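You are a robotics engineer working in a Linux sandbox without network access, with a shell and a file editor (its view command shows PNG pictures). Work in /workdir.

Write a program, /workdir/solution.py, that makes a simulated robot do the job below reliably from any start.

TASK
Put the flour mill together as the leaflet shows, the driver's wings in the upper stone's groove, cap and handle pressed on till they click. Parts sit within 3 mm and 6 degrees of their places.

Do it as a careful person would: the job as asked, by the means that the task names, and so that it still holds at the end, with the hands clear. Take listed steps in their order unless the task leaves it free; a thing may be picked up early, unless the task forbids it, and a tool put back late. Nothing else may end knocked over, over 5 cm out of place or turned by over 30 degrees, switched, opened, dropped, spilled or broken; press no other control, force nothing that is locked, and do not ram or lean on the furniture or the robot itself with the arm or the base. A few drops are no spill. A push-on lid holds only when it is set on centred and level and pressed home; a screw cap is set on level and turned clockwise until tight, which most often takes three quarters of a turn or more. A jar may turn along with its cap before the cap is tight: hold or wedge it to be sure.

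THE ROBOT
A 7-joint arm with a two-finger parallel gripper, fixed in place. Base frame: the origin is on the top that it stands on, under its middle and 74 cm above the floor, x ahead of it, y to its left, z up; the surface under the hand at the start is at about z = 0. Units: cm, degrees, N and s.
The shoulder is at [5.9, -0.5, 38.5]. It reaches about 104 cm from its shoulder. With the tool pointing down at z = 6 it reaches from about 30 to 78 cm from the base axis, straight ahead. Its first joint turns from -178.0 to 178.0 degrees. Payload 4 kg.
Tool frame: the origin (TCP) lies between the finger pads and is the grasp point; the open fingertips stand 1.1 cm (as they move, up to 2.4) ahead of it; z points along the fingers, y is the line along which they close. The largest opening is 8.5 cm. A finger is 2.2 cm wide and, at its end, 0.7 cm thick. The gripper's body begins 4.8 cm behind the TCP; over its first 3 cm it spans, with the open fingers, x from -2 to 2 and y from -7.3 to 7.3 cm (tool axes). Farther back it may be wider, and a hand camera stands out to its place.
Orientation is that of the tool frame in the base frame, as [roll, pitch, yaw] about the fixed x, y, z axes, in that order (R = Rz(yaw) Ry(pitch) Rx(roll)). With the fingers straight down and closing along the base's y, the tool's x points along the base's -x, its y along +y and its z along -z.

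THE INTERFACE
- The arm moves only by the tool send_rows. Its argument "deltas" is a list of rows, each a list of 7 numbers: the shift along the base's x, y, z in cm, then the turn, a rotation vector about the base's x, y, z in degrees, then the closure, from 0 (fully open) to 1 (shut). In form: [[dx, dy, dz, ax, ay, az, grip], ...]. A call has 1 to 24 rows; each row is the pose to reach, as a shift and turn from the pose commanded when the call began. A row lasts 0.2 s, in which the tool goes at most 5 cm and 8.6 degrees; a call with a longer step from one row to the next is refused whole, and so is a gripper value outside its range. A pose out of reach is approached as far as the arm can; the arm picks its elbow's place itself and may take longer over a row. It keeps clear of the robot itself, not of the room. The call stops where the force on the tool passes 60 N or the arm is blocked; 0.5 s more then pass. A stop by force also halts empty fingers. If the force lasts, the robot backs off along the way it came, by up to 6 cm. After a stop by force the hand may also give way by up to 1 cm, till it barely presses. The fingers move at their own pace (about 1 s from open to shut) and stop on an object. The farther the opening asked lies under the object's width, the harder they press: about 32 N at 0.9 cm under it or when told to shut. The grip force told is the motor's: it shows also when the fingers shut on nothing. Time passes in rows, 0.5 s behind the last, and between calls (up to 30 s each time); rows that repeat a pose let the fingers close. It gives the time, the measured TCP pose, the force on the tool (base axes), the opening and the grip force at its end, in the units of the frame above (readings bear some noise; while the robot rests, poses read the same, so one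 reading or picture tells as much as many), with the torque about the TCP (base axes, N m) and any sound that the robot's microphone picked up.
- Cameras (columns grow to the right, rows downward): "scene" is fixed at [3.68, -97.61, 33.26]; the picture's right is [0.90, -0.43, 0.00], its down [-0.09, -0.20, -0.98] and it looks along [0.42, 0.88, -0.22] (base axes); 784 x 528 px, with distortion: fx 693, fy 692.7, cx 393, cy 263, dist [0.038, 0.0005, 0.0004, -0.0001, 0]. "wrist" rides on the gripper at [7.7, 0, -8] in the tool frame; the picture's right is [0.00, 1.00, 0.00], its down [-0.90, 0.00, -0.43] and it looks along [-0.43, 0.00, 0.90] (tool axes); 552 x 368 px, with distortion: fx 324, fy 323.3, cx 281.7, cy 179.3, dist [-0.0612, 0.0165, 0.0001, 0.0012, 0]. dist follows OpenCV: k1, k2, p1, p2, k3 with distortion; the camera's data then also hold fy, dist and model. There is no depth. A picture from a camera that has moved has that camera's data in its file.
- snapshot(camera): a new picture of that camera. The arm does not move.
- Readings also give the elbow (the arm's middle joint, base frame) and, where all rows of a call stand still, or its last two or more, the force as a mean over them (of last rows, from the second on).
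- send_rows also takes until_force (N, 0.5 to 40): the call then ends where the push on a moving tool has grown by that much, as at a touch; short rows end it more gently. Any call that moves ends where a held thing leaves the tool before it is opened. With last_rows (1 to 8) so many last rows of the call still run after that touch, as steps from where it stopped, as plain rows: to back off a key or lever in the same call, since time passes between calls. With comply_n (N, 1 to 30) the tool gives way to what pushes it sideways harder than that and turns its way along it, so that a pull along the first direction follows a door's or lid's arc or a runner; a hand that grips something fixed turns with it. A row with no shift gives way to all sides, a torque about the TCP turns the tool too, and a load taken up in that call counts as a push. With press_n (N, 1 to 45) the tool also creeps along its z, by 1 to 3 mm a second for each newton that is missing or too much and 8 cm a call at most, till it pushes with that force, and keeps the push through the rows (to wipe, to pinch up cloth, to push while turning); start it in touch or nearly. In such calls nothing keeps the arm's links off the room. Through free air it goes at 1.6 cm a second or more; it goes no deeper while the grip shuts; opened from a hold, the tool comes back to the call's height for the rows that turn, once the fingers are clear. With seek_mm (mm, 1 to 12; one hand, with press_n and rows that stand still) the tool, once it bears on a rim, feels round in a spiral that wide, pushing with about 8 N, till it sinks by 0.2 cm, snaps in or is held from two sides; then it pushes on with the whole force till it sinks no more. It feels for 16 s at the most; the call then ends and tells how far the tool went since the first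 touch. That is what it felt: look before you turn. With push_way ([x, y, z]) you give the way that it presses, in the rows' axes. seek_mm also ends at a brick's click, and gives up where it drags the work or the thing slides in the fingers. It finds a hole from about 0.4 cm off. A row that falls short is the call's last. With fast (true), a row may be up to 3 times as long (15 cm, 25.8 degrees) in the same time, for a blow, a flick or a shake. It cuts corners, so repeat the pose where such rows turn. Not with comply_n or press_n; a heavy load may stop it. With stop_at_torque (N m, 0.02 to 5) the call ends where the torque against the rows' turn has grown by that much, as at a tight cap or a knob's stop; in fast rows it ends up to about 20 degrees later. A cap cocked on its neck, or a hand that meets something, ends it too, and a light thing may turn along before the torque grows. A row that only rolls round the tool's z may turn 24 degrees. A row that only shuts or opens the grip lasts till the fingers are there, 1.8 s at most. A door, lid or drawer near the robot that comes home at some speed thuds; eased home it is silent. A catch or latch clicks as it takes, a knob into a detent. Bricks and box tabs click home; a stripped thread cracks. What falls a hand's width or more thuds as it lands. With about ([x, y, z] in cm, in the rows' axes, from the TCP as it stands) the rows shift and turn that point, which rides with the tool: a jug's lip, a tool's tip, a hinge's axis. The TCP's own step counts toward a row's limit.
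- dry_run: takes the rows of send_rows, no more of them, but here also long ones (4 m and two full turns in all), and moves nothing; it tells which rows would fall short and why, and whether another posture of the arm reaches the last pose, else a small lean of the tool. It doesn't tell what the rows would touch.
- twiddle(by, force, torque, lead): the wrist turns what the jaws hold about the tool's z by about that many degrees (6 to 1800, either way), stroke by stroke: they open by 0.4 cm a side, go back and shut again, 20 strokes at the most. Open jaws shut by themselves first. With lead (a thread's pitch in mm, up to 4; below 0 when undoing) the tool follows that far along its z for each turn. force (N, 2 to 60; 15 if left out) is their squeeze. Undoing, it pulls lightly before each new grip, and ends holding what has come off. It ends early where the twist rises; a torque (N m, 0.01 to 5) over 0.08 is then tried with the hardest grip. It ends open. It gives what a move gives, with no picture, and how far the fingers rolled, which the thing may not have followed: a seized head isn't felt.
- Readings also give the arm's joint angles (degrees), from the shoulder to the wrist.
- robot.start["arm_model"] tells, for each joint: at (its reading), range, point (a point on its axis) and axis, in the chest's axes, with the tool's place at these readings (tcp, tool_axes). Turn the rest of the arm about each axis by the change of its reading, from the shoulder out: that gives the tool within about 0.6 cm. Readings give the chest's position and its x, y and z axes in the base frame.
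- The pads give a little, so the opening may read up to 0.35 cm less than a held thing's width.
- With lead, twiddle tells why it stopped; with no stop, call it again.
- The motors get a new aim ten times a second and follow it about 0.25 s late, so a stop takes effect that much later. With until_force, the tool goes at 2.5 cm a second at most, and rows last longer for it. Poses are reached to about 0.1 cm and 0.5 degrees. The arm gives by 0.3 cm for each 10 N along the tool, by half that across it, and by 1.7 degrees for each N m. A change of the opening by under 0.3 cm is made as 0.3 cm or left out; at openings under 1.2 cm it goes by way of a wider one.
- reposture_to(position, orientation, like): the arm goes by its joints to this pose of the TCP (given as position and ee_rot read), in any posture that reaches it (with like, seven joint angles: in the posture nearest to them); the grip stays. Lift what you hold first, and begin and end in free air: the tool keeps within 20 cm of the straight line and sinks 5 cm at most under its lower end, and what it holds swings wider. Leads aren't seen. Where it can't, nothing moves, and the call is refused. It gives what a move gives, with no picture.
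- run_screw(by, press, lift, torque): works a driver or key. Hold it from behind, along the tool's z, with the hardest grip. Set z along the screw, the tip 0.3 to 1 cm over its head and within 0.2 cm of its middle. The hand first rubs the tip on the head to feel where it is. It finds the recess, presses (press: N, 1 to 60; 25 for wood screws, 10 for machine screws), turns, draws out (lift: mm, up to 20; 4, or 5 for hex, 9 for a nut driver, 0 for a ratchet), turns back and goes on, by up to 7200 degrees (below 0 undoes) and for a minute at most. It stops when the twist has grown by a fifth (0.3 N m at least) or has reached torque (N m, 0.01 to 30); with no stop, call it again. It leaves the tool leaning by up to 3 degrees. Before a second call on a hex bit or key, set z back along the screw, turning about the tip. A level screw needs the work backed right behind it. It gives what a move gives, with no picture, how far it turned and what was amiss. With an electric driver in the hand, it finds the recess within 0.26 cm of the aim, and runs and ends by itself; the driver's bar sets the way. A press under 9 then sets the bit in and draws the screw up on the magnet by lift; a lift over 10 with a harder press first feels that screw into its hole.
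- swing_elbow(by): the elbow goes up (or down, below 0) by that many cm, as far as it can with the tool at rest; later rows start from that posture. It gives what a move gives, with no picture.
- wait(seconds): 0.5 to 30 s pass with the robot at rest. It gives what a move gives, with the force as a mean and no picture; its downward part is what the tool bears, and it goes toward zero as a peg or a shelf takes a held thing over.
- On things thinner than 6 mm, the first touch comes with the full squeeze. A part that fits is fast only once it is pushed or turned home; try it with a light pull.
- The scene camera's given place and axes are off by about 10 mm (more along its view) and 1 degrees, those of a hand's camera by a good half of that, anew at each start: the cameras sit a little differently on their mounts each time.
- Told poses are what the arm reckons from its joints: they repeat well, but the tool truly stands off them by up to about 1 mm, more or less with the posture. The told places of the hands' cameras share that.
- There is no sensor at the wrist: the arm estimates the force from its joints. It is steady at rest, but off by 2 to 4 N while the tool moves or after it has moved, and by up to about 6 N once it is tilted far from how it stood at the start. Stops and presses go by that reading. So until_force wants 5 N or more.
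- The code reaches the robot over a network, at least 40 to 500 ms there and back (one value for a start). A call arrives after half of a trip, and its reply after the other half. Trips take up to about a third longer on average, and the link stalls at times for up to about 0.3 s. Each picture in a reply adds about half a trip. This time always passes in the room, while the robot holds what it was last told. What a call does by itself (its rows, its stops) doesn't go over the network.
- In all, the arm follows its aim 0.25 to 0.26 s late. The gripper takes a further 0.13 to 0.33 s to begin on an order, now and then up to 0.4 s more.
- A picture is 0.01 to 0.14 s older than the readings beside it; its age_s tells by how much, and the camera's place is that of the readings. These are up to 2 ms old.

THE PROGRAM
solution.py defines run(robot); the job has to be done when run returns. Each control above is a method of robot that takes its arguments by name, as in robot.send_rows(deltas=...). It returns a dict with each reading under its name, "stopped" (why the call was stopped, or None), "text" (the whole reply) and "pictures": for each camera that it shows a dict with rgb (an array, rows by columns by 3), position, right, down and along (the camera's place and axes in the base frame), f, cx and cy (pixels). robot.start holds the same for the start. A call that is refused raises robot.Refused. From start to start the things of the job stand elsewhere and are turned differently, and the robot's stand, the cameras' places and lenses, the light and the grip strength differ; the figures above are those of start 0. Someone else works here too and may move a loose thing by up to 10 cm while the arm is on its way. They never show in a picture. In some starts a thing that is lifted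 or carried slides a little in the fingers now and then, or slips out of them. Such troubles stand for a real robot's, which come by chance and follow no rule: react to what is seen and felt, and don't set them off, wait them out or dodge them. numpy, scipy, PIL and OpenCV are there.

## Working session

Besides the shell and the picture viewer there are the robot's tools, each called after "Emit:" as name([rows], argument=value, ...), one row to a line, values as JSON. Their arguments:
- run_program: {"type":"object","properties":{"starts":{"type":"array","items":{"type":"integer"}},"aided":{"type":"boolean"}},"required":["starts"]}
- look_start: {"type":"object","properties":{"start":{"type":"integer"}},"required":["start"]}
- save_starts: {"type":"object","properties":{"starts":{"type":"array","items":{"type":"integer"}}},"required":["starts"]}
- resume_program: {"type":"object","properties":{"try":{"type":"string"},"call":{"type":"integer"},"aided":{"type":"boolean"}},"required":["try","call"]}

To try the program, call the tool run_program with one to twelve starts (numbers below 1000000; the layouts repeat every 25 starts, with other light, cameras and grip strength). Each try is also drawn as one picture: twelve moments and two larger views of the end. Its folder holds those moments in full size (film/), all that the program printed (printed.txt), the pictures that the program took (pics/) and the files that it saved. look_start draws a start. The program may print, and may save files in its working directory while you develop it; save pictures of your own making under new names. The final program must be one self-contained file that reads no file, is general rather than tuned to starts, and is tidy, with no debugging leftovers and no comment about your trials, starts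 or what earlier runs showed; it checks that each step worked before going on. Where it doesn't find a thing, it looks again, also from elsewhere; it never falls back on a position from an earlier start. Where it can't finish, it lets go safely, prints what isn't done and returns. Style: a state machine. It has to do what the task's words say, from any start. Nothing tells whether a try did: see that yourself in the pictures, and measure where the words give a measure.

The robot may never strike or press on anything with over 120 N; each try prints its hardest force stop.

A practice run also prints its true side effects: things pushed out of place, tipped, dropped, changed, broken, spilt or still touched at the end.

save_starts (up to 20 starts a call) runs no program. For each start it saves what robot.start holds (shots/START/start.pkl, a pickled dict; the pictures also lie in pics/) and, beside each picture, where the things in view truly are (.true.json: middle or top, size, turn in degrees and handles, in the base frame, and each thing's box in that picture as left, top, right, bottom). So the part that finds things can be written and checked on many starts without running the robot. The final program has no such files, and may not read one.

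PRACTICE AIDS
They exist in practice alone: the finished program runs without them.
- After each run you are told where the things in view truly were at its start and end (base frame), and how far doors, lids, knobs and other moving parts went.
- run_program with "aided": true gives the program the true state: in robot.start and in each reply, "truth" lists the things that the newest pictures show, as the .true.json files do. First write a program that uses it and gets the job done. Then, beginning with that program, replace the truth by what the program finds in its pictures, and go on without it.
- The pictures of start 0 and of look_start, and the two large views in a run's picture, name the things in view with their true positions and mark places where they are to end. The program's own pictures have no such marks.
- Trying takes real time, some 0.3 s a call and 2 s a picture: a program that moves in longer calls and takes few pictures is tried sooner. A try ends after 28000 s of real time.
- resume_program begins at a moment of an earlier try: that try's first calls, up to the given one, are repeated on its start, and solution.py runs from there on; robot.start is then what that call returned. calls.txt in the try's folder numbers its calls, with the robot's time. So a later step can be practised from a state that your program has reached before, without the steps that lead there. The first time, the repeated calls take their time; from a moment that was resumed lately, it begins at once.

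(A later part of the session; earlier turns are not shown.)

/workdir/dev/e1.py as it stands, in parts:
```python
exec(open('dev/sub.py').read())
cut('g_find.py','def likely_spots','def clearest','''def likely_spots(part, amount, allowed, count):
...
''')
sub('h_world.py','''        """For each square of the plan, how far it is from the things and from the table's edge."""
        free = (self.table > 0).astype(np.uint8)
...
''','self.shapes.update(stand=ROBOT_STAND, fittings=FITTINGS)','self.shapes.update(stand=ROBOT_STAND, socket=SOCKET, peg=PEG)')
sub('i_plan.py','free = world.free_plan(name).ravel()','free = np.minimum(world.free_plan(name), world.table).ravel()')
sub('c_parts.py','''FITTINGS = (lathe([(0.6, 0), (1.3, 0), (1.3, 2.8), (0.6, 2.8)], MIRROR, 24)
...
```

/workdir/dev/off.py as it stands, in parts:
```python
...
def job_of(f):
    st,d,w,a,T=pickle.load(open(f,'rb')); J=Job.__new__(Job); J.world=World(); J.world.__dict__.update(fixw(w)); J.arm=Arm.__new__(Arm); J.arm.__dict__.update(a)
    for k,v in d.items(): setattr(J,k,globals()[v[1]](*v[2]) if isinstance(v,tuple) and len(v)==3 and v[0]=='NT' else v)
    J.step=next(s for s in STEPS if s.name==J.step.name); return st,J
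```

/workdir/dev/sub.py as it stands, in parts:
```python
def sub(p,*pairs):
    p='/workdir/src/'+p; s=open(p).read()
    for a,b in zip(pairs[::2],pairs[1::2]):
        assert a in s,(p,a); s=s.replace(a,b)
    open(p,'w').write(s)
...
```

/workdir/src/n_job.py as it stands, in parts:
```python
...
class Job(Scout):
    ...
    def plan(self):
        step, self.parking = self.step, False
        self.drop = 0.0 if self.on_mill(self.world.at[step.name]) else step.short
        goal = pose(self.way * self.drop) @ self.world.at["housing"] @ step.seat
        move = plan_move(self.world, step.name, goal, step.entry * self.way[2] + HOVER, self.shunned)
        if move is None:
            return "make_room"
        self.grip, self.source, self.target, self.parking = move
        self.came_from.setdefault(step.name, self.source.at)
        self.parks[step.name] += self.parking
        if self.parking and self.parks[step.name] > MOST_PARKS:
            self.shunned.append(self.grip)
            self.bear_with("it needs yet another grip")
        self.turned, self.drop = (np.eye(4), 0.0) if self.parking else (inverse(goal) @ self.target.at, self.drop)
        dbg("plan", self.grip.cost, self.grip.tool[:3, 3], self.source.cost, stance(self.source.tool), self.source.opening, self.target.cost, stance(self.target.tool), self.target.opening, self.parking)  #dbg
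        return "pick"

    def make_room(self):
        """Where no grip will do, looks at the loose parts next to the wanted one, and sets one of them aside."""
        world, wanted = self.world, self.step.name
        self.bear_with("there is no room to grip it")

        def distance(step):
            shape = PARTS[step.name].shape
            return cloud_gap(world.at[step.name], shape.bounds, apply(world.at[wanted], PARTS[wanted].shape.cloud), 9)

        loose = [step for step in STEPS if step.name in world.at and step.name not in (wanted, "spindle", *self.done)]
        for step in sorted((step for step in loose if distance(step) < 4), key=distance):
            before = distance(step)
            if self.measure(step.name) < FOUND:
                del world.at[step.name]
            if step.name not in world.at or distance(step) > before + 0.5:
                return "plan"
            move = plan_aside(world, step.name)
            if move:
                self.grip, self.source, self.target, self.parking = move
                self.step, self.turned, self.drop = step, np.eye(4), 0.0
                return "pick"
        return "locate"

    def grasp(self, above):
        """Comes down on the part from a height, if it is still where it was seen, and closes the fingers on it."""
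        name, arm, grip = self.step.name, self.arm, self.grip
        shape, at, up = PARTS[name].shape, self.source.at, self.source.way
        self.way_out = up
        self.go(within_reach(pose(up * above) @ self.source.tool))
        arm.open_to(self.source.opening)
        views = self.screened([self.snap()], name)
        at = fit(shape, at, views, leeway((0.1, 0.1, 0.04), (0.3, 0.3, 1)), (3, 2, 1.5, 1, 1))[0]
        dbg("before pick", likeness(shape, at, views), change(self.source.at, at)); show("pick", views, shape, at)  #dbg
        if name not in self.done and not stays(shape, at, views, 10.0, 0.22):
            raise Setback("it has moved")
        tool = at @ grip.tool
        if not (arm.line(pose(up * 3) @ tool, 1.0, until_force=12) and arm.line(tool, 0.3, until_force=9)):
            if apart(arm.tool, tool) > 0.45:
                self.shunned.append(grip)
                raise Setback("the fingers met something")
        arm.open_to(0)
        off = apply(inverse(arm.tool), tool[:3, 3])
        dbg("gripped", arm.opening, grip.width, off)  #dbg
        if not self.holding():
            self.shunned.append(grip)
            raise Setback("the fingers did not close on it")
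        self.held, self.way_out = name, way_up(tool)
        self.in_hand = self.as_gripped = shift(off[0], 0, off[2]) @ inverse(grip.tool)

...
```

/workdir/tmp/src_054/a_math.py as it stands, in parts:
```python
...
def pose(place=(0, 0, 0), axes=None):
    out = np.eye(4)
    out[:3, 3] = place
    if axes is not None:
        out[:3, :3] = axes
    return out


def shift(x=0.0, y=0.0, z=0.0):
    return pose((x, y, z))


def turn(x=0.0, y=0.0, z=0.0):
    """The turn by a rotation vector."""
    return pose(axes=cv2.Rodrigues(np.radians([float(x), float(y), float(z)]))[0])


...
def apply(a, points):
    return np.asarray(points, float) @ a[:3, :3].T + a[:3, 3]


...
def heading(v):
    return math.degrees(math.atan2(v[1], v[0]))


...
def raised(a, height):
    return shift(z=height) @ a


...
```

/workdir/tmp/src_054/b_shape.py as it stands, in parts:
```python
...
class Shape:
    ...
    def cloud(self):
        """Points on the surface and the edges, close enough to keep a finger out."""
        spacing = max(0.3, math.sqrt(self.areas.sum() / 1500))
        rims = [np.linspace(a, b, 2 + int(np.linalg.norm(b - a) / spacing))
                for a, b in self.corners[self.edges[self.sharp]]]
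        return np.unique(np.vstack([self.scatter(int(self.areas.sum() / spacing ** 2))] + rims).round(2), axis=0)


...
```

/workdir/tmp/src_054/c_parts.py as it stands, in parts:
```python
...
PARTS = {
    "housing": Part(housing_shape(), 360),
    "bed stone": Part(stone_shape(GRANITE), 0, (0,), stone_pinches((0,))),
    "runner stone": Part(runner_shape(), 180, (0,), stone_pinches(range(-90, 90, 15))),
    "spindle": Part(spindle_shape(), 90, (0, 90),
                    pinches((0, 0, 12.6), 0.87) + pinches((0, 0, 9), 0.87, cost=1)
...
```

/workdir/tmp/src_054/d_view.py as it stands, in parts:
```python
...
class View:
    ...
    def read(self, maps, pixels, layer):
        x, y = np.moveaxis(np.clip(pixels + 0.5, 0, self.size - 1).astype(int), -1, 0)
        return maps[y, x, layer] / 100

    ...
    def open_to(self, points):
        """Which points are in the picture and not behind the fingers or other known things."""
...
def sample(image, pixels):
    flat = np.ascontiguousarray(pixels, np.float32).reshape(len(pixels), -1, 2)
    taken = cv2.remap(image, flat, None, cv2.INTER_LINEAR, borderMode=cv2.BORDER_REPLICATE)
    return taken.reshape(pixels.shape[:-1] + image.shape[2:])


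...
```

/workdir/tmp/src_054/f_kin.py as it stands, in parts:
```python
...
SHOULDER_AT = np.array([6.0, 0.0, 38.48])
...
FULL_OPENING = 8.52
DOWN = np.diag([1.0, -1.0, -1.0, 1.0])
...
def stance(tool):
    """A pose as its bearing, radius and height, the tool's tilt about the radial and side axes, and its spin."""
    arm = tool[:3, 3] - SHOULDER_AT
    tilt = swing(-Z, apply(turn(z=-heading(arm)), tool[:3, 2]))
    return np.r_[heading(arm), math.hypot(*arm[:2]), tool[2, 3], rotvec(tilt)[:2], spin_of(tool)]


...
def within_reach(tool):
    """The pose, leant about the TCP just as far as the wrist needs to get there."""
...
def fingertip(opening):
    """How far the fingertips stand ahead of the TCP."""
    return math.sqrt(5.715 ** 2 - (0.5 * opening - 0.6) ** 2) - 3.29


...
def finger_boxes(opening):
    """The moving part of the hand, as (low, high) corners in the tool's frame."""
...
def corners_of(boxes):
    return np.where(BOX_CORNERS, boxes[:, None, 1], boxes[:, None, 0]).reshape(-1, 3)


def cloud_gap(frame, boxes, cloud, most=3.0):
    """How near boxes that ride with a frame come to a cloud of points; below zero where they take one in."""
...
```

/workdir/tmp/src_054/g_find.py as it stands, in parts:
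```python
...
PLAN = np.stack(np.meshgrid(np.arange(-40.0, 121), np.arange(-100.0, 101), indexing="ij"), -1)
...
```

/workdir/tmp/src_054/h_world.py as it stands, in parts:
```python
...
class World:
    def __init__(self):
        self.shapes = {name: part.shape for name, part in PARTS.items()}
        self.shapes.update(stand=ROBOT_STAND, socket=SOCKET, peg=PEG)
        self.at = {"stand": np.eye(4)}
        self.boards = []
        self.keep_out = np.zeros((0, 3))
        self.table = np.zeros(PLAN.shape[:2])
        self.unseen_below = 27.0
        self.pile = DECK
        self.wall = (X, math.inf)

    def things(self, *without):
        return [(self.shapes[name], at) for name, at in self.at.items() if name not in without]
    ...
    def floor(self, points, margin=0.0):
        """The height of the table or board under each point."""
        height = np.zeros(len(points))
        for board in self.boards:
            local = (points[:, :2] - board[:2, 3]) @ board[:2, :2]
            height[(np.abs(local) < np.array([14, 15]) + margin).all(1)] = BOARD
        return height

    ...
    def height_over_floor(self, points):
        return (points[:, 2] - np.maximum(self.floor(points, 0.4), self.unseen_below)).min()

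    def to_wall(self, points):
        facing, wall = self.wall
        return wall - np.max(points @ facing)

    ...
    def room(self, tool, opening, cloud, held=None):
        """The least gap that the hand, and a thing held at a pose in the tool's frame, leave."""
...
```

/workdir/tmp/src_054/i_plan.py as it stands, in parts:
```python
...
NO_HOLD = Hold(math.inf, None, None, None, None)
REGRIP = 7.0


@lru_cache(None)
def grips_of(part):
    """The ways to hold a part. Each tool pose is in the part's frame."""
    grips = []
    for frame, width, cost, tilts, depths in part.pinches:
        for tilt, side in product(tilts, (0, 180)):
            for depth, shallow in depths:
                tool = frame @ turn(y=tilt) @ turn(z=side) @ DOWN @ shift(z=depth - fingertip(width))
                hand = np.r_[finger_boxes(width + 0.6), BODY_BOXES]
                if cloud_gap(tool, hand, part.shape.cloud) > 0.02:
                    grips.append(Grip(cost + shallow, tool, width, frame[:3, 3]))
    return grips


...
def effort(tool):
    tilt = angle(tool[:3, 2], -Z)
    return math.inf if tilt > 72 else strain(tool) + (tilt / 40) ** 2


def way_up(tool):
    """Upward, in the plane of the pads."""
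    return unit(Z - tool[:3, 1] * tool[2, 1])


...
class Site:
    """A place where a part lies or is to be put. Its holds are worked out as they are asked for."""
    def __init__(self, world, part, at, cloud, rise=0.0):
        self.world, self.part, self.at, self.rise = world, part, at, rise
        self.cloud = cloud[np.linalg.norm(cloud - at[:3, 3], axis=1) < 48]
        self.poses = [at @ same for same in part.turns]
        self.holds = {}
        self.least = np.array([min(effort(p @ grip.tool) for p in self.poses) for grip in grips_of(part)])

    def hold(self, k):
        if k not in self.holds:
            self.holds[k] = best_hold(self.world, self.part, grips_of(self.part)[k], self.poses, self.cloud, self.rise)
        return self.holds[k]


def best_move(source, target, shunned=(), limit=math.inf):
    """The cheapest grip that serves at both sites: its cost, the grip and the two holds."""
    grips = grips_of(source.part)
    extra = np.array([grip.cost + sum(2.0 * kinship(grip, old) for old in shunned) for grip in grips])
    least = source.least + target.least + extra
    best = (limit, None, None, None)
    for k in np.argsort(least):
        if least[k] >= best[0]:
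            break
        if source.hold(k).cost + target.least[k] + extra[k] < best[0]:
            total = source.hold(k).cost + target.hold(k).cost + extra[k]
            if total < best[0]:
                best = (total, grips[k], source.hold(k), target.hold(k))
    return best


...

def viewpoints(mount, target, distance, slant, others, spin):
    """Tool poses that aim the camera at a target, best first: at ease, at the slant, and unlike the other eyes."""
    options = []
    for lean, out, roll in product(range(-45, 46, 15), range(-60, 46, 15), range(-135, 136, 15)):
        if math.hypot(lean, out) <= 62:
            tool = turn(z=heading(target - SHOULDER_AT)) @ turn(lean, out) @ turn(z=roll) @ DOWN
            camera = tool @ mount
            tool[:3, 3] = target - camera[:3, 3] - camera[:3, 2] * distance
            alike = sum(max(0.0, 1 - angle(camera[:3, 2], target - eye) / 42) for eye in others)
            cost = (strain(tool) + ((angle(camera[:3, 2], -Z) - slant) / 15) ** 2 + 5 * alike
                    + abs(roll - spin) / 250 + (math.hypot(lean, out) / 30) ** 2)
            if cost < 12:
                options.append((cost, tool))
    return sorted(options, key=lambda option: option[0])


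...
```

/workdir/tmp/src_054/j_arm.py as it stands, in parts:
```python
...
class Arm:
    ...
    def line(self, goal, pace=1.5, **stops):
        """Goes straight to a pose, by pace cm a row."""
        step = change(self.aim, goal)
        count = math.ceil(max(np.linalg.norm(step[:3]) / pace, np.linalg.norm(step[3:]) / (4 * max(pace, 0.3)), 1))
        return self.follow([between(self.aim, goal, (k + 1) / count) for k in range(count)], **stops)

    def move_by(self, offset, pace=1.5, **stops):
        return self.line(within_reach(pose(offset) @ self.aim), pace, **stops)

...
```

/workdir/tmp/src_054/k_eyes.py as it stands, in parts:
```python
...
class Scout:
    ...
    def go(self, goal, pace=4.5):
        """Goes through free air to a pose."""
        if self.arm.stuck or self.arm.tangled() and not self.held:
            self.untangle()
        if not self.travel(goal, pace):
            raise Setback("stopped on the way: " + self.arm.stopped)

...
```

```bash
cd /workdir && cat > dev/t82.py <<'EOF'
# share of far / next-to-the-board poses from which a part has no grip
exec(open('dev/off.py').read()); exec(open('src/n_job.py').read()); VERBOSE=False
st,J=job_of('runs/050_start115/ck0615.pkl'); W=J.world
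for n in ('cap','handle'): W.at.pop(n)
B=W.boards[0]
def samples(name,N):
    rng=np.random.default_rng(1); part=PARTS[name]; out=[]
    while len(out)<N:
        p=apply(B,np.r_[rng.uniform(-18,18,2),0])[:2]
        r=np.linalg.norm(p)
        if r>93 or r<(82 if len(out)%3 else 60): continue
        k=rng.integers(len(part.rests)); at=shift(*p)@turn(z=rng.uniform(0,360))@part.rests[k]
        pts=apply(at,part.shape.corners); f=W.floor(pts,0.15)
        if f.min()!=f.max() or (f.max()>0 and rng.random()<0.8): continue
        at=shift(z=f[0]-0.08)@at
        if cloud_gap(at,part.shape.bounds,W.cloud(name),9)<2.5: continue
        l=np.abs((pts[:,:2]-B[:2,3])@B[:2,:2])-(14,15)
        out.append((k,at,r,l.max(1).min() if f.max()==0 else -1))
    return out
if __name__=='__main__':
  for name in sys.argv[2:]:
    part=PARTS[name]; bad=0; t=time.time(); N=int(sys.argv[1])
    for i,(k,at,r,e) in enumerate(samples(name,N)):
        s=Site(W,part,at,W.cloud(name)); ok=False
        for j in np.argsort(s.least):
            if math.isinf(s.least[j]): break
            if s.hold(j).cost<99: ok=True; break
        if not ok: bad+=1; print('  ',name,i,'rest',k,'r',round(r,1),'edge',round(e,1),'axis',at[:3,2].round(2),flush=True)
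    print(name,bad,'of',N,round(time.time()-t),flush=True)
EOF
(timeout 560 python dev/t82.py 60 cap driver bar > tmp/a1.txt & timeout 560 python dev/t82.py 60 spring handle crank > tmp/a2.txt & wait); cat tmp/a1.txt tmp/a2.txt
```

```text
   cap 8 rest 1 r 86.1 edge 0.7 axis [-0.97 -0.23  0.  ]
   cap 16 rest 1 r 90.6 edge 0.9 axis [0.93 0.37 0.  ]
   cap 38 rest 1 r 86.8 edge 0.3 axis [0.12 0.99 0.  ]
cap 3 of 60 20
   driver 8 rest 1 r 90.6 edge 0.4 axis [ 0.86 -0.51  0.  ]
   driver 25 rest 2 r 90.5 edge 0.5 axis [ 0.  0. -1.]
   driver 32 rest 1 r 89.8 edge 1.0 axis [ 0.86 -0.51  0.  ]
   driver 47 rest 2 r 85.5 edge 0.7 axis [ 0.  0. -1.]
   driver 56 rest 1 r 89.7 edge 0.5 axis [-0.5  -0.87  0.  ]
driver 5 of 60 8
   bar 1 rest 2 r 91.0 edge 2.2 axis [-0.81 -0.58  0.  ]
   bar 4 rest 3 r 82.6 edge 0.7 axis [ 0.  0. -1.]
   bar 9 rest 2 r 91.3 edge 0.5 axis [-0.99 -0.16  0.  ]
   bar 31 rest 3 r 91.0 edge 1.2 axis [-0.  0. -1.]
   bar 35 rest 3 r 92.4 edge 0.7 axis [-0.  0. -1.]
   bar 37 rest 2 r 82.7 edge 0.4 axis [-0.83 -0.56  0.  ]
   bar 44 rest 0 r 90.9 edge 0.4 axis [0. 0. 1.]
   bar 53 rest 0 r 92.2 edge 0.5 axis [0. 0. 1.]
   bar 58 rest 0 r 83.1 edge -1 axis [0. 0. 1.]
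bar 9 of 60 4
   spring 2 rest 1 r 89.8 edge 1.1 axis [0.35 0.94 0.  ]
   spring 5 rest 1 r 86.1 edge 0.2 axis [-0.97 -0.23  0.  ]
   spring 8 rest 1 r 83.0 edge 0.3 axis [-0.87 -0.5   0.  ]
   spring 10 rest 1 r 92.3 edge 1.4 axis [ 0.24 -0.97  0.  ]
   spring 13 rest 1 r 90.6 edge 0.7 axis [0.93 0.37 0.  ]
   spring 24 rest 1 r 92.3 edge 0.9 axis [0.17 0.99 0.  ]
   spring 26 rest 1 r 90.3 edge 2.9 axis [-0.72  0.7   0.  ]
   spring 38 rest 1 r 90.5 edge 0.6 axis [ 0.76 -0.65  0.  ]
   spring 40 rest 1 r 90.8 edge 0.4 axis [ 0.24 -0.97  0.  ]
   spring 43 rest 1 r 89.4 edge -1 axis [ 0.6 -0.8  0. ]
   spring 59 rest 1 r 91.0 edge 0.5 axis [-0.73  0.69  0.  ]
spring 11 of 60 21
   handle 5 rest 1 r 89.8 edge 0.5 axis [0.35 0.93 0.09]
   handle 43 rest 1 r 91.8 edge 2.7 axis [-0.6   0.79  0.09]
handle 2 of 60 19
   crank 1 rest 0 r 92.5 edge 1.0 axis [0. 0. 1.]
   crank 2 rest 3 r 87.2 edge 0.9 axis [-0.53 -0.37 -0.77]
   crank 4 rest 2 r 85.3 edge -1 axis [0.95 0.33 0.  ]
   crank 5 rest 3 r 90.6 edge 0.5 axis [ 0.55 -0.33 -0.77]
   crank 20 rest 2 r 86.6 edge 0.6 axis [0.9  0.44 0.  ]
   crank 23 rest 3 r 90.1 edge 0.2 axis [ 0.45  0.46 -0.77]
   crank 25 rest 3 r 82.7 edge 0.4 axis [-0.53 -0.36 -0.77]
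   crank 30 rest 3 r 87.3 edge 0.6 axis [-0.43 -0.47 -0.77]
   crank 37 rest 4 r 92.2 edge 0.3 axis [ 0.64 -0.01 -0.77]
   crank 41 rest 3 r 89.8 edge 0.5 axis [-0.6  -0.23 -0.77]
   crank 43 rest 4 r 87.2 edge 0.3 axis [-0.13 -0.63 -0.77]
   crank 45 rest 1 r 90.7 edge 0.3 axis [0.61 0.8  0.  ]
   crank 53 rest 2 r 88.7 edge 0.5 axis [ 0.83 -0.56  0.  ]
crank 13 of 60 6
```

```bash
cd /workdir && python - <<'EOF'
s=open('dev/t82.py').read()
s=s[:s.index("if __name__")]+'''def first(name,at):
    part=PARTS[name]; s=Site(W,part,at,W.cloud(name)); G=grips_of(part); best=(99,None)
    for j in np.argsort(s.least+[g.cost for g in G]):
        if s.least[j]+G[j].cost>=best[0]: break
        if s.hold(j).cost+G[j].cost<best[0]: best=(s.hold(j).cost+G[j].cost,j); break
    return None if best[1] is None else (G[best[1]],s.hold(best[1]))
if __name__=='__main__':
  for name in sys.argv[2:]:
    part=PARTS[name]; bad=0; t=time.time(); N=int(sys.argv[1])
    for i,(k,at,r,e) in enumerate(samples(name,N)):
        for lift in (0,0.15,0.3,0.45):
            f=first(name,raised(at,lift))
            if f: break
        if lift:
            bad+=not f; more=''
            if f:
                g,h=f; tips=apply(h.tool,[(x,y*g.width/2,fingertip(g.width)) for y in (-1,1) for x in (-1.1,1.1)])[:,2]
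                more=f'lift {lift} w {g.width} centre {g.centre.round(1)} h {apply(h.at,g.centre)[2]-lift+0.08:.2f} tips {tips.round(2)}'
            print('  ',name,i,'rest',k,'r',round(r,1),'edge',round(e,1),'axis',at[:3,2].round(2),more,flush=True)
    print(name,bad,'of',N,round(time.time()-t),flush=True)
'''
open('dev/t82.py','w').write(s)
EOF
(timeout 560 python dev/t82.py 60 cap driver bar > tmp/a1.txt & timeout 560 python dev/t82.py 60 spring handle crank > tmp/a2.txt & wait); cat tmp/a1.txt tmp/a2.txt
```

```text
   cap 8 rest 1 r 86.1 edge 0.7 axis [-0.97 -0.23  0.  ] lift 0.3 w 2.18 centre [0.  0.  0.5] h 1.09 tips [0.91 1.64 0.35 1.07]
   cap 16 rest 1 r 90.6 edge 0.9 axis [0.93 0.37 0.  ] lift 0.45 w 2.18 centre [0.  0.  0.5] h 1.09 tips [0.92 1.98 0.35 1.42]
   cap 38 rest 1 r 86.8 edge 0.3 axis [0.12 0.99 0.  ] 
cap 1 of 60 48
   driver 8 rest 1 r 90.6 edge 0.4 axis [ 0.86 -0.51  0.  ] 
   driver 25 rest 2 r 90.5 edge 0.5 axis [ 0.  0. -1.] lift 0.3 w 7.2 centre [0.  0.  0.5] h 1.91 tips [1.06 2.75 1.06 2.75]
   driver 32 rest 1 r 89.8 edge 1.0 axis [ 0.86 -0.51  0.  ] lift 0.45 w 7.2 centre [0.  0.  0.5] h 1.18 tips [0.12 1.53 0.12 1.53]
   driver 47 rest 2 r 85.5 edge 0.7 axis [ 0.  0. -1.] lift 0.15 w 7.2 centre [0.  0.  0.5] h 1.91 tips [0.33 2.02 0.33 2.02]
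   driver 56 rest 1 r 89.7 edge 0.5 axis [-0.5  -0.87  0.  ] lift 0.45 w 2.4 centre [0.  0.5 1.2] h 1.68 tips [2.3 1.2 2.3 1.2]
driver 1 of 60 13
   bar 1 rest 2 r 91.0 edge 2.2 axis [-0.81 -0.58  0.  ] 
   bar 4 rest 3 r 82.6 edge 0.7 axis [ 0.  0. -1.] 
   bar 9 rest 2 r 91.3 edge 0.5 axis [-0.99 -0.16  0.  ] 
   bar 31 rest 3 r 91.0 edge 1.2 axis [-0.  0. -1.] 
   bar 35 rest 3 r 92.4 edge 0.7 axis [-0.  0. -1.] 
   bar 37 rest 2 r 82.7 edge 0.4 axis [-0.83 -0.56  0.  ] 
   bar 44 rest 0 r 90.9 edge 0.4 axis [0. 0. 1.] 
   bar 53 rest 0 r 92.2 edge 0.5 axis [0. 0. 1.] 
   bar 58 rest 0 r 83.1 edge -1 axis [0. 0. 1.] 
bar 9 of 60 6
   spring 2 rest 1 r 89.8 edge 1.1 axis [0.35 0.94 0.  ] lift 0.45 w 2.06 centre [0.  0.  2.7] h 1.00 tips [1.68 0.96 1.15 0.42]
   spring 5 rest 1 r 86.1 edge 0.2 axis [-0.97 -0.23  0.  ] 
   spring 8 rest 1 r 83.0 edge 0.3 axis [-0.87 -0.5   0.  ] lift 0.45 w 3.17 centre [0.  0.  1.6] h 1.00 tips [0.27 1.83 0.27 1.83]
   spring 10 rest 1 r 92.3 edge 1.4 axis [ 0.24 -0.97  0.  ] lift 0.15 w 3.17 centre [0.  0.  1.6] h 1.00 tips [0.13 1.23 0.13 1.23]
   spring 13 rest 1 r 90.6 edge 0.7 axis [0.93 0.37 0.  ] lift 0.15 w 2.06 centre [0.  0.  2.7] h 1.00 tips [0.09 1.51 0.09 1.51]
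   spring 24 rest 1 r 92.3 edge 0.9 axis [0.17 0.99 0.  ] lift 0.15 w 3.17 centre [0.  0.  1.6] h 1.00 tips [0.13 1.23 0.13 1.23]
   spring 26 rest 1 r 90.3 edge 2.9 axis [-0.72  0.7   0.  ] lift 0.15 w 3.17 centre [0.  0.  1.6] h 1.00 tips [1.23 0.13 1.23 0.13]
   spring 38 rest 1 r 90.5 edge 0.6 axis [ 0.76 -0.65  0.  ] lift 0.45 w 3.17 centre [0.  0.  1.6] h 1.00 tips [0.27 1.83 0.27 1.83]
   spring 40 rest 1 r 90.8 edge 0.4 axis [ 0.24 -0.97  0.  ] 
   spring 43 rest 1 r 89.4 edge -1 axis [ 0.6 -0.8  0. ] lift 0.15 w 3.17 centre [0.  0.  1.6] h 2.00 tips [1.13 2.23 1.13 2.23]
   spring 59 rest 1 r 91.0 edge 0.5 axis [-0.73  0.69  0.  ] lift 0.3 w 2.06 centre [0.  0.  0.5] h 1.00 tips [0.15 1.84 0.15 1.84]
spring 2 of 60 47
   handle 5 rest 1 r 89.8 edge 0.5 axis [0.35 0.93 0.09] lift 0.15 w 2.6 centre [0.  0.  3.7] h 1.32 tips [0.3  1.2  0.97 1.87]
   handle 43 rest 1 r 91.8 edge 2.7 axis [-0.6   0.79  0.09] lift 0.15 w 2.6 centre [0.  0.  3.7] h 1.32 tips [1.2  0.3  1.87 0.97]
handle 0 of 60 24
   crank 1 rest 0 r 92.5 edge 1.0 axis [0. 0. 1.] 
   crank 2 rest 3 r 87.2 edge 0.9 axis [-0.53 -0.37 -0.77] lift 0.15 w 0.8 centre [3.3 0.  0.4] h 2.08 tips [2.36 2.11 1.75 1.5 ]
   crank 4 rest 2 r 85.3 edge -1 axis [0.95 0.33 0.  ] 
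   crank 5 rest 3 r 90.6 edge 0.5 axis [ 0.55 -0.33 -0.77] lift 0.15 w 1.55 centre [2.9 0.  0.7] h 1.85 tips [1.16 1.16 2.15 2.15]
   crank 20 rest 2 r 86.6 edge 0.6 axis [0.9  0.44 0.  ] 
   crank 23 rest 3 r 90.1 edge 0.2 axis [ 0.45  0.46 -0.77] lift 0.45 w 1.55 centre [2.9 0.  0.7] h 1.85 tips [2.22 2.22 1.23 1.23]
   crank 25 rest 3 r 82.7 edge 0.4 axis [-0.53 -0.36 -0.77] lift 0.15 w 0.8 centre [3.3 0.  0.4] h 2.08 tips [2.36 2.11 1.75 1.5 ]
   crank 30 rest 3 r 87.3 edge 0.6 axis [-0.43 -0.47 -0.77] lift 0.15 w 0.8 centre [3.3 0.  0.4] h 2.08 tips [2.04 2.04 1.43 1.43]
   crank 37 rest 4 r 92.2 edge 0.3 axis [ 0.64 -0.01 -0.77] lift 0.45 w 1.55 centre [2.9 0.  0.7] h 1.85 tips [1.15 0.86 2.15 1.86]
   crank 41 rest 3 r 89.8 edge 0.5 axis [-0.6  -0.23 -0.77] lift 0.15 w 0.8 centre [3.3 0.  0.4] h 2.08 tips [2.36 2.11 1.75 1.5 ]
   crank 43 rest 4 r 87.2 edge 0.3 axis [-0.13 -0.63 -0.77] lift 0.15 w 0.8 centre [3.3 0.  0.4] h 2.08 tips [2.11 2.36 1.5  1.75]
   crank 45 rest 1 r 90.7 edge 0.3 axis [0.61 0.8  0.  ] lift 0.15 w 1.58 centre [0.  0.8 0.8] h 1.97 tips [0.97 2.66 0.97 2.66]
   crank 53 rest 2 r 88.7 edge 0.5 axis [ 0.83 -0.56  0.  ] 
crank 4 of 60 8
```

```bash
cd /workdir && cat dev/x_lab2.py dev/build.sh; grep -n "def dev_run" -A40 dev/rec.py; cat src/j_arm.py; grep -n "def find_held" -A28 src/g_find.py; grep -n "def table_top" -B3 -A22 src/g_find.py; grep -n "^PLAN\|^SQUARES\|def sample" -A2 src/*.py
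```

```text
HOUSINGS={0:[51.8,-12.3],5:[53.0,10.9],7:[53.3,11.3],10:[52.0,-9.3],12:[52.8,7.0]}
def which(robot):
    c=np.array(robot.truth['flour mill housing']['centre'][:2])
    return next((s for s in HOUSINGS if np.linalg.norm(c-HOUSINGS[s])<0.15),None)
class Lab(Job):
    mode=None; used=0
    def locate(self):
        if self.mode in(10,12) and len(self.done)==1 and not self.used:
            self.used=1; dbg('LAB runner skipped'); self.world.keep_out=apply(self.world.at['runner stone'],PARTS['runner stone'].shape.cloud)
            self.world.at['runner stone']=self.world.at['housing']@STEPS[1].seat; self.done.append('runner stone')
        return super().locate()
    def runner_stays(self,views):
        if self.mode==12 and self.used==1: self.used=2; dbg('LAB blind'); return True
        return super().runner_stays(views)
    def plan(self):
        nxt=super().plan()
        if self.mode in(0,5) and self.step.name=='spindle' and not self.used:
            self.used=1; w=self.world; cloud=w.cloud('spindle'); part=PARTS['spindle']; source=Site(w,part,w.at['spindle'],cloud)
            place=parking_place(w,'spindle',['spindle']); stops=[s for s in parking_sites(w,'spindle',place,cloud,part.rests[1:]) if s.at[2,2]<0.5]
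            moves=sorted((best_move(source,s) for s in stops),key=score_of); moves=[m for m in moves if m[1]]
            _,self.grip,self.source,self.target=moves[0 if self.mode==0 else len(moves)//2]; self.parking=True; self.turned=np.eye(4); dbg('LAB lay down',self.target.at[:3,3])
        return nxt
    def grasp(self,above):
        super().grasp(above)
        if self.mode==7 and self.held=='spindle' and not self.used:
            self.used=1; self.arm.open_to(2.8); self.arm.move_by(Z*3.9,0.6); self.arm.open_to(0); dbg('LAB tip',self.arm.opening)
def dev_main(robot):
    global LIMIT
    job=Lab(robot); job.mode=which(robot); dbg('LAB mode',job.mode)
    if job.mode is not None: LIMIT=5
    job.run()
#!/bin/bash
# usage: build.sh LIMIT [RESUME-tuple] [extra file]
cd /workdir
{ cat src/[a-z]_*.py dev/rec.py; echo "LIMIT=${1:-99}"; echo "RESUME=${2:-None}"; [ -n "$3" ] && cat "$3"; } > solution.py
python dev/lint.py solution.py
70:def dev_run(robot):
71-    import traceback
72-    robot=REC[0]=Rec(robot)
73-    try:
74-        if RESUME: resume(robot)
75-        elif 'dev_main' in globals(): dev_main(robot)
76-        else: Job(robot).run()
77-    except Exception as e:
78-        dbg('!! CRASH',traceback.format_exc()); print('CRASH',repr(e)[:80])


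# ----------------------------------------------------------------------------
# The arm
# ----------------------------------------------------------------------------

def camera_pose(picture):
    return pose(picture["position"], Rotation.from_matrix(
        np.c_[picture["right"], picture["down"], picture["along"]]).as_matrix())


class Arm:
    """Moves the robot. It keeps the latest readings, and the aim: the pose last commanded."""

    def __init__(self, robot):
        self.robot = robot
        self.clicks, self.stuck = 0, False
        self.note(robot.start)
        self.aim = self.tool
        self.closure = 0.0
        self.told_mount = inverse(self.tool) @ camera_pose(robot.start["pictures"]["wrist"])

    def note(self, reply):
        self.tool = pose(reply["position"], Rotation.from_euler("xyz", reply["ee_rot"], degrees=True).as_matrix())
        self.opening = reply["grip_width"]
        self.force = np.array(reply["contact_force"], float)
        self.joints = reply["joint angles"]
        self.elbow = np.array(reply["elbow"], float)
        self.stopped = reply.get("stopped")
        self.clicks += any(line.startswith("heard") and ("snap" in line or "click" in line)
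                           for line in reply.get("text", "").splitlines())

    def stance(self):
        now = stance(self.aim)
        now[5] += 360 * round((self.joints[6] - now[5]) / 360)
        return now

    def follow(self, poses, **stops):
        """Goes through the poses, a row each. False if something stopped it."""
        rows = []
        for before, after in zip([self.aim] + poses, poses):
            step = change(before, after)
            count = math.ceil(max(np.linalg.norm(step[:3]) / 4.8, np.linalg.norm(step[3:]) / 8.2, 1))
            rows += [between(before, after, (k + 1) / count) for k in range(count)]
        for first in range(0, len(rows), 24):
            origin, batch = self.aim, rows[first:first + 24]
            self.note(self.robot.send_rows(deltas=[[*map(float, change(origin, row)), self.closure] for row in batch],
                                           **stops))
            self.aim = batch[-1]
            if self.stopped and "on the row's line" in self.stopped:
                passed = [between(a, b, k / 8) for a, b in zip([origin] + batch, batch) for k in range(9)]
                self.aim = min(passed, key=lambda aim: apart(aim, self.tool))
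            elif self.stopped or "press_n" in stops or "comply_n" in stops:
                self.aim = self.tool
            elif apart(self.aim, self.tool) > 2.0:
                self.aim, self.stopped, self.stuck = self.tool, "it fell short", True
            if self.stopped:
                return False
        return True

    def line(self, goal, pace=1.5, **stops):
        """Goes straight to a pose, by pace cm a row."""
        step = change(self.aim, goal)
        count = math.ceil(max(np.linalg.norm(step[:3]) / pace, np.linalg.norm(step[3:]) / (4 * max(pace, 0.3)), 1))
        return self.follow([between(self.aim, goal, (k + 1) / count) for k in range(count)], **stops)

    def move_by(self, offset, pace=1.5, **stops):
        return self.line(within_reach(pose(offset) @ self.aim), pace, **stops)

    def lift_elbow(self, anyway):
        """The elbow drifts aside as the arm moves about; this brings it back on top."""
        sunk = (elbow_for(self.aim) - self.elbow)[2]
        if sunk > 1.5 or anyway:
            with suppress(self.robot.Refused):
                self.note(self.robot.swing_elbow(by=float(max(sunk, 0) + 0.6)))

    def tangled(self):
        """Whether the joints have drifted far from the posture that the plans reckon with."""
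        return self.joints[5] < 0 or abs(self.joints[4]) > 150 or abs(self.joints[0] - stance(self.aim)[0]) > 80

    def reposture(self, goal):
        """Goes to a pose by the joints, into the posture that the plans reckon with."""
        angles = Rotation.from_matrix(goal[:3, :3]).as_euler("xyz", degrees=True)
        self.note(self.robot.reposture_to(position=goal[:3, 3].tolist(), orientation=angles.tolist(),
                                          like=joints_for(goal).tolist()))
        self.aim, self.stuck = self.tool, False

    def open_to(self, opening):
        self.closure = float(np.clip(1 - opening / FULL_OPENING, 0, 1))
        self.follow([self.aim] * 3)

    def picture(self):
        """A picture from the hand, at rest in free air, where the aim can be set right by the readings."""
        self.note(self.robot.wait(seconds=0.5))
        picture = self.robot.snapshot(camera="wrist")["pictures"]["wrist"]
        self.tool = camera_pose(picture) @ inverse(self.told_mount)
        self.aim = between(self.aim, self.tool, 0.5 if apart(self.aim, self.tool) < 0.3 else 1.0)
        return picture
265:def find_held(part, at, grip, views):
266-    """The pose of a part that was at a pose between the pads, and may have slid down, swung, drooped or twisted."""
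267-    mirror = part.shape.stuff[0] == MIRROR
268-    shape, tool, pinched = part.shape.made_of(MIRROR) if mirror else part.shape, views[-1].tool, apply(at, grip.centre)
269-    hub = grip.centre - grip.tool[:3, 1] * (grip.centre @ grip.tool[:3, 1])
270-    down, closing = -way_up(tool), tool[:3, 1]
271-    aside = np.cross(down, closing)
272-    lever, notch = np.cross(apply(at, shape.cloud.mean(0)) - pinched, -Z), min(6.0, 20 / shape.radius)
273-    axes = np.array([axis * math.copysign(notch, lever @ axis) for axis in (closing, aside, down)])
274-    overhung = abs(lever @ aside) > 2
275-    drops, droops, twists = np.arange(0, 2.6, 0.3), (0,), (0,)
276-    swings = range(6) if abs(lever @ closing) > 0.8 and shape.radius > 3 else (0, 1, -1, 2, -2) if overhung else (0,)
277-    if shape.stuff[0] in (GRANITE, SANDSTONE):
278-        drops, droops, twists = drops[:4], range(4), (0, 1, -1)
279-
280-    def oddity(guess):
281-        step = change(at @ pose(grip.centre), guess @ pose(grip.centre))
282-        return (0.25 * abs(step[:3] @ aside) + 0.08 * min(abs(step[:3] @ down) / 0.4, 1)
283-                + 0.002 * math.hypot(step[3:] @ closing, step[3:] @ aside))
284-
285-    moves, guesses = lattice(0.3, 0.1, (aside, down / 2)), []
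286-    for drop, *notches in product(drops, swings, droops, twists):
287-        guess = nudged(at, np.r_[down * drop, notches @ axes], pinched)
288-        scores = likeness(shape, guess, views, moves, 0.08) - 0.25 * np.abs(moves @ aside)
289-        guesses.append((scores.max() - oddity(guess), pose(moves[scores.argmax()]) @ guess))
290-    tries, belief = [], leeway((0.06, 0.04, 0.06), 0.25 if mirror else 3 if overhung else 1, tool)
291-    spreads = narrowing(0.15, views[-1], pinched)
292-    for guess in [at, guesses[0][1]] + [guess for _, guess in leading(guesses[1:], 7 if overhung else 3)]:
293-        guess = fit(shape, guess, views, belief, spreads, grip.centre if overhung else hub)[0]
71-    return (total / count).reshape(PLAN.shape[:2])
72-
73-
74:def table_top(views):
75-    """For each square of the plan, how far inside the table's edge it lies, as far as the views show."""
76-    wooden = cv2.morphologyEx((plan_map(TIMBER, 0, views) > 0.6).astype(np.uint8), cv2.MORPH_OPEN, np.ones((5, 5)))
77-    _, labels, sizes, _ = cv2.connectedComponentsWithStats(wooden)
78-    top = np.zeros_like(wooden)
79-    if len(sizes) > 1:
80-        largest = labels == 1 + sizes[1:, cv2.CC_STAT_AREA].argmax()
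81-        cv2.fillConvexPoly(top, cv2.convexHull(cv2.findNonZero(largest.astype(np.uint8))), 1)
82-    return cv2.distanceTransform(top, cv2.DIST_L2, 3)
83-
84-
85-def likely_spots(part, amount, free, allowed, count):
86-    """The places on the plan round which the amount of a part's material lies as it would round the part."""
87-    shape = part.shape
88-    size = math.ceil(shape.radius + 3)
89-    distance = np.hypot(*np.mgrid[-size:size + 1, -size:size + 1])
90-    radii = np.linalg.norm(part.sprawl[:, :2], axis=1)
91-    body = np.exp(-(distance[..., None] - radii) ** 2).sum(-1) / np.maximum(distance, 1)
92-    around = distance <= size
93-    amount = cv2.morphologyEx(amount, cv2.MORPH_TOPHAT, (distance <= size - 1).astype(np.uint8)) * free
94-    patch = cv2.filter2D(amount, -1, body / body.sum() - around / around.sum()) * allowed
95-    spots = []
96-    while len(spots) < count and patch.max() > 0.01:
src/d_view.py:163:def sample(image, pixels):
src/d_view.py-164-    flat = np.ascontiguousarray(pixels, np.float32).reshape(len(pixels), -1, 2)
src/d_view.py-165-    taken = cv2.remap(image, flat, None, cv2.INTER_LINEAR, borderMode=cv2.BORDER_REPLICATE)
--
src/g_find.py:7:PLAN = np.stack(np.meshgrid(np.arange(-40.0, 121), np.arange(-100.0, 101), indexing="ij"), -1)
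src/g_find.py:8:SQUARES = PLAN.reshape(-1, 2)
src/g_find.py-9-STILL = np.zeros((1, 3))
src/g_find.py-10-FOUND, SURE = 0.36, 0.47
```

```bash
cd /workdir && grep -n "grips_of" src/*.py && python - <<'EOF'
exec(open('dev/sub.py').read())
sub('i_plan.py','''def grips_of(part):
    """The ways to hold a part. Each tool pose is in the part's frame."""''','''def grips_of(part, skimp):
    """The ways to hold a part, each less deep by skimp. Each tool pose is in the part's frame."""''',
'shift(z=depth - fingertip(width))','shift(z=depth - skimp - fingertip(width))',
'''        self.holds = {}
        self.least = np.array([min(effort(p @ grip.tool) for p in self.poses) for grip in grips_of(part)])''',
'''        self.grips, self.holds = grips_of(part, world.skimp), {}
        self.least = np.array([min(effort(p @ grip.tool) for p in self.poses) for grip in self.grips])''',
'grips_of(self.part)[k]','self.grips[k]',
'    grips = grips_of(source.part)\n','    grips = source.grips\n',
'REGRIP = 7.0\n','REGRIP, SHOVE = 7.0, 6.0\n',
'''def viewpoints(''','''def plan_shove(world, name):
    """The two ends of a push with the shut fingertips that brings a part nearer to the robot, or None."""
    shape, at, cloud = PARTS[name].shape, world.at[name], world.cloud(name)
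    points, centre, options = apply(at, shape.cloud), apply(at, shape.cloud.mean(0)), []
    around, outward = np.vstack([cloud, points]), heading(centre - SHOULDER_AT)
    for bearing in range(-90, 91, 10):
        way = -turn(z=outward + bearing)[:3, 0]
        stages = [way * by for by in np.linspace(1, SHOVE + 2, 5)]
        if any(world.floor(points + by).max() > points[:, 2].min() + 0.5 or world.to_edge(points + by).min() < 1
               or cloud_gap(pose(by) @ at, shape.bounds, cloud) < 0.1 for by in stages):
            continue
        in_line = points[np.abs((points - centre) @ np.cross(Z, way)) < 1.5]
        for spin, back in product(range(-90, 91, 45), (1.8, 3.0)):
            tips = centre - way * (((centre - in_line) @ way).max() + back)
            tool = within_reach(pose(tips) @ turn(z=outward + spin) @ DOWN) @ shift(z=-fingertip(0))
            path = [pose(way * by) @ tool for by in np.linspace(0, SHOVE + back - 1, 5)]
            lowest = min(world.height_over_floor(apply(stage, corners_of(finger_boxes(0)))) for stage in path)
            path = [raised(stage, 0.3 - lowest) for stage in path]
            bite = in_line[:, 2].max() - apply(path[0], Z * fingertip(0))[2]
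            gaps = ([world.room(raised(path[0], height), 0, around) for height in (0, 2, 4)]
                    + [world.room(stage, 0, cloud) for stage in path[1:]])
            if bite > 0 and min(gaps) > 0.15 and all(map(passable, path)):
                options.append((abs(bearing) / 45 + abs(spin) / 200 + back / 5 - min(bite, 1.2), path[0], path[-1]))
    return min(options, key=score_of)[1:] if options else None


def viewpoints(''')
sub('h_world.py','''        self.wall = (X, math.inf)
''','''        self.wall = (X, math.inf)
        self.skimp = 0.0
''','''    def to_wall(self, points):''','''    def to_edge(self, points):
        """How far inside the table's edge each point lies."""
        return sample(self.table, points[:, None, 1::-1] - PLAN[0, 0, ::-1])[:, 0]

    def to_wall(self, points):''')
sub('n_job.py','''        """Where no grip will do, looks at the loose parts next to the wanted one, and sets one of them aside."""''',
'''        """Where no grip will do, sets aside a loose part next to the wanted one. Failing that, allows ever shallower
        grips, and at last has the part shoved."""''',
'''                return "pick"
        return "locate"
''','''                return "pick"
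        world.skimp += 0.2
        return "locate" if world.skimp < 0.5 else "shove"

    def shove(self):
        """Slides a part that can't be gripped where it lies a little way toward the robot."""
        arm, world, name = self.arm, self.world, self.step.name
        world.skimp, ends = 0.0, plan_shove(world, name)
        if ends:
            first, last = ends
            self.way_out = Z
            arm.open_to(0)
            self.go(within_reach(raised(first, 5.0)))
            if arm.line(first, 0.3, until_force=9):
                arm.line(last, 0.15, until_force=12)
                world.at[name] = pose(0.8 * (arm.tool - first)[:3, 3] * (1, 1, 0)) @ world.at[name]
            dbg("shoved", stance(first), (last - first)[:3, 3], arm.stopped, arm.force)  #dbg
            arm.move_by(Z * 6, 0.8)
            arm.open_to(FULL_OPENING)
        return "locate"
''','''        self.held, self.way_out = name, way_up(tool)
''','''        self.held, self.way_out, self.world.skimp = name, way_up(tool), 0.0
''')
s=open('dev/t82.py').read()
s=s.replace("G=grips_of(part)","G=s.grips").replace('''        for lift in (0,0.15,0.3,0.45):
            f=first(name,raised(at,lift))''','''        for lift in (0,0.2,0.4):
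            W.skimp=lift; f=first(name,at)''').replace("[2]-lift+0.08","[2]+0.08").replace('''            print('  ',name,i''','''            else:
                W.at[name]=at; t0=time.time(); e2=plan_shove(W,name); del W.at[name]
                more='NO SHOVE' if e2 is None else f'shove {(e2[1]-e2[0])[:2,3].round(1)} {stance(e2[0]).round(0)} {time.time()-t0:.1f}s'
            print('  ',name,i''')
open('dev/t82.py','w').write(s)
EOF
grep -n "def sample" -A6 src/d_view.py
(timeout 560 python dev/t82.py 60 cap driver bar > tmp/a1.txt 2>&1 & timeout 560 python dev/t82.py 60 spring handle crank > tmp/a2.txt 2>&1 & wait); cat tmp/a1.txt tmp/a2.txt
```

```text
src/i_plan.py:14:def grips_of(part):
src/i_plan.py:77:        self.least = np.array([min(effort(p @ grip.tool) for p in self.poses) for grip in grips_of(part)])
src/i_plan.py:81:            self.holds[k] = best_hold(self.world, self.part, grips_of(self.part)[k], self.poses, self.cloud, self.rise)
src/i_plan.py:87:    grips = grips_of(source.part)
163:def sample(image, pixels):
164-    flat = np.ascontiguousarray(pixels, np.float32).reshape(len(pixels), -1, 2)
165-    taken = cv2.remap(image, flat, None, cv2.INTER_LINEAR, borderMode=cv2.BORDER_REPLICATE)
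166-    return taken.reshape(pixels.shape[:-1] + image.shape[2:])
167-
168-
169-def outline(shape, at, view, spacing=3.0):
   cap 8 rest 1 r 86.1 edge 0.7 axis [-0.97 -0.23  0.  ] lift 0.4 w 2.18 centre [0.  0.  0.5] h 1.09 tips [0.97 1.7  0.41 1.14]
   cap 16 rest 1 r 90.6 edge 0.9 axis [0.93 0.37 0.  ] shove [-5.1 -4.5] [  3.  86.   3.  -0. -28. -46.] 0.4s
   cap 38 rest 1 r 86.8 edge 0.3 axis [0.12 0.99 0.  ] shove [-4.4 -5.2] [  1.  82.   3.  -0. -20. -47.] 0.3s
cap 2 of 60 49
   driver 8 rest 1 r 90.6 edge 0.4 axis [ 0.86 -0.51  0.  ] shove [-4.2 -5.3] [  4.  87.   3.  -0. -30. -48.] 0.4s
   driver 25 rest 2 r 90.5 edge 0.5 axis [ 0.  0. -1.] shove [-5.   4.6] [  5.  87.   3.   0. -31.   3.] 0.4s
   driver 32 rest 1 r 89.8 edge 1.0 axis [ 0.86 -0.51  0.  ] shove [-5.2 -4.4] [  3.  86.   3.   0. -30.  -2.] 0.3s
   driver 47 rest 2 r 85.5 edge 0.7 axis [ 0.  0. -1.] lift 0.4 w 7.2 centre [0.  0.  0.5] h 1.91 tips [0.22 1.9  0.22 1.9 ]
   driver 56 rest 1 r 89.7 edge 0.5 axis [-0.5  -0.87  0.  ] lift 0.4 w 2.4 centre [ 0.  -0.5  1.2] h 1.68 tips [2.19 1.09 2.19 1.09]
driver 3 of 60 16
   bar 1 rest 2 r 91.0 edge 2.2 axis [-0.81 -0.58  0.  ] shove [-6.9  4.1] [  6.  90.   3.   0. -40.   3.] 0.4s
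   bar 4 rest 3 r 82.6 edge 0.7 axis [ 0.  0. -1.] shove [-4.1  5.4] [ 12.  79.   3.   0. -13.   5.] 0.3s
   bar 9 rest 2 r 91.3 edge 0.5 axis [-0.99 -0.16  0.  ] NO SHOVE
   bar 31 rest 3 r 91.0 edge 1.2 axis [-0.  0. -1.] shove [-6.  -5.3] [  5.  90.   3.   0. -41.  -4.] 0.4s
   bar 35 rest 3 r 92.4 edge 0.7 axis [-0.  0. -1.] NO SHOVE
   bar 37 rest 2 r 82.7 edge 0.4 axis [-0.83 -0.56  0.  ] shove [-4.9  4.7] [ 12.  80.   3.   0. -15. -40.] 0.3s
   bar 44 rest 0 r 90.9 edge 0.4 axis [0. 0. 1.] NO SHOVE
   bar 53 rest 0 r 92.2 edge 0.5 axis [0. 0. 1.] NO SHOVE
   bar 58 rest 0 r 83.1 edge -1 axis [0. 0. 1.] shove [-6.8 -0.6] [  5.  79.   4.   0. -14.   0.] 1.3s
bar 9 of 60 10
   spring 2 rest 1 r 89.8 edge 1.1 axis [0.35 0.94 0.  ] lift 0.4 w 2.06 centre [0.  0.  2.7] h 1.00 tips [0.34 1.06 0.87 1.6 ]
   spring 5 rest 1 r 86.1 edge 0.2 axis [-0.97 -0.23  0.  ] lift 0.4 w 2.06 centre [0.  0.  0.5] h 1.00 tips [0.87 1.6  0.34 1.06]
   spring 8 rest 1 r 83.0 edge 0.3 axis [-0.87 -0.5   0.  ] shove [-4.7 -4.9] [ -1.  79.   3.   0. -13. -47.] 0.6s
   spring 10 rest 1 r 92.3 edge 1.4 axis [ 0.24 -0.97  0.  ] lift 0.2 w 3.17 centre [0.  0.  1.6] h 1.00 tips [0.15 1.25 0.15 1.25]
   spring 13 rest 1 r 90.6 edge 0.7 axis [0.93 0.37 0.  ] lift 0.4 w 2.06 centre [0.  0.  2.7] h 1.00 tips [0.34 1.06 0.87 1.6 ]
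   spring 24 rest 1 r 92.3 edge 0.9 axis [0.17 0.99 0.  ] shove [-5.9 -5.4] [  4.  89.   3.  -0. -36.  -2.] 0.6s
   spring 26 rest 1 r 90.3 edge 2.9 axis [-0.72  0.7   0.  ] lift 0.2 w 3.17 centre [0.  0.  1.6] h 1.00 tips [0.15 1.25 0.15 1.25]
   spring 38 rest 1 r 90.5 edge 0.6 axis [ 0.76 -0.65  0.  ] shove [-5.   4.6] [  6.  86.   3.  -0. -28. -43.] 0.5s
   spring 40 rest 1 r 90.8 edge 0.4 axis [ 0.24 -0.97  0.  ] shove [-5.  -6.3] [  4.  87.   3.  -0. -31.  -2.] 0.5s
   spring 43 rest 1 r 89.4 edge -1 axis [ 0.6 -0.8  0. ] lift 0.2 w 3.17 centre [0.  0.  1.6] h 2.00 tips [2.25 1.15 2.25 1.15]
   spring 59 rest 1 r 91.0 edge 0.5 axis [-0.73  0.69  0.  ] lift 0.2 w 2.06 centre [0.  0.  0.5] h 1.00 tips [0.1  1.51 0.1  1.51]
spring 4 of 60 49
   handle 5 rest 1 r 89.8 edge 0.5 axis [0.35 0.93 0.09] lift 0.2 w 2.6 centre [0.  0.  3.7] h 1.32 tips [1.9  0.99 1.23 0.32]
   handle 43 rest 1 r 91.8 edge 2.7 axis [-0.6   0.79  0.09] lift 0.2 w 2.6 centre [0.  0.  3.7] h 1.32 tips [1.22 0.33 1.89 1.  ]
handle 0 of 60 25
   crank 1 rest 0 r 92.5 edge 1.0 axis [0. 0. 1.] lift 0.4 w 2.34 centre [0.  0.  1.3] h 1.30 tips [1.81 0.71 1.81 0.71]
   crank 2 rest 3 r 87.2 edge 0.9 axis [-0.53 -0.37 -0.77] lift 0.2 w 0.8 centre [3.3 0.  0.4] h 2.08 tips [2.34 2.09 1.72 1.48]
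   crank 4 rest 2 r 85.3 edge -1 axis [0.95 0.33 0.  ] shove [-6.8 -0.8] [  7.  80.   4.   0. -15.   0.] 1.3s
   crank 5 rest 3 r 90.6 edge 0.5 axis [ 0.55 -0.33 -0.77] lift 0.2 w 1.55 centre [2.9 0.  0.7] h 1.85 tips [1.16 1.16 2.16 2.16]
   crank 20 rest 2 r 86.6 edge 0.6 axis [0.9  0.44 0.  ] shove [-4.7  4.9] [ 10.  83.   3.   0. -21.   4.] 0.3s
   crank 23 rest 3 r 90.1 edge 0.2 axis [ 0.45  0.46 -0.77] shove [-4.2  5.4] [  4.  86.   4.  -0. -29.   4.] 0.3s
   crank 25 rest 3 r 82.7 edge 0.4 axis [-0.53 -0.36 -0.77] lift 0.2 w 0.8 centre [3.3 0.  0.4] h 2.08 tips [2.34 2.09 1.72 1.48]
   crank 30 rest 3 r 87.3 edge 0.6 axis [-0.43 -0.47 -0.77] lift 0.2 w 0.8 centre [3.3 0.  0.4] h 2.08 tips [2.21 2.21 1.6  1.6 ]
   crank 37 rest 4 r 92.2 edge 0.3 axis [ 0.64 -0.01 -0.77] NO SHOVE
   crank 41 rest 3 r 89.8 edge 0.5 axis [-0.6  -0.23 -0.77] lift 0.2 w 0.8 centre [3.3 0.  0.4] h 2.08 tips [2.34 2.09 1.72 1.48]
   crank 43 rest 4 r 87.2 edge 0.3 axis [-0.13 -0.63 -0.77] lift 0.2 w 0.8 centre [3.3 0.  0.4] h 2.08 tips [2.09 2.34 1.48 1.72]
   crank 45 rest 1 r 90.7 edge 0.3 axis [0.61 0.8  0.  ] lift 0.4 w 1.58 centre [0.  0.8 0.8] h 1.97 tips [1.08 2.76 1.08 2.76]
   crank 53 rest 2 r 88.7 edge 0.5 axis [ 0.83 -0.56  0.  ] lift 0.4 w 0.8 centre [3.3 0.  0.4] h 1.17 tips [0.42 1.84 0.42 1.84]
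crank 4 of 60 13
```

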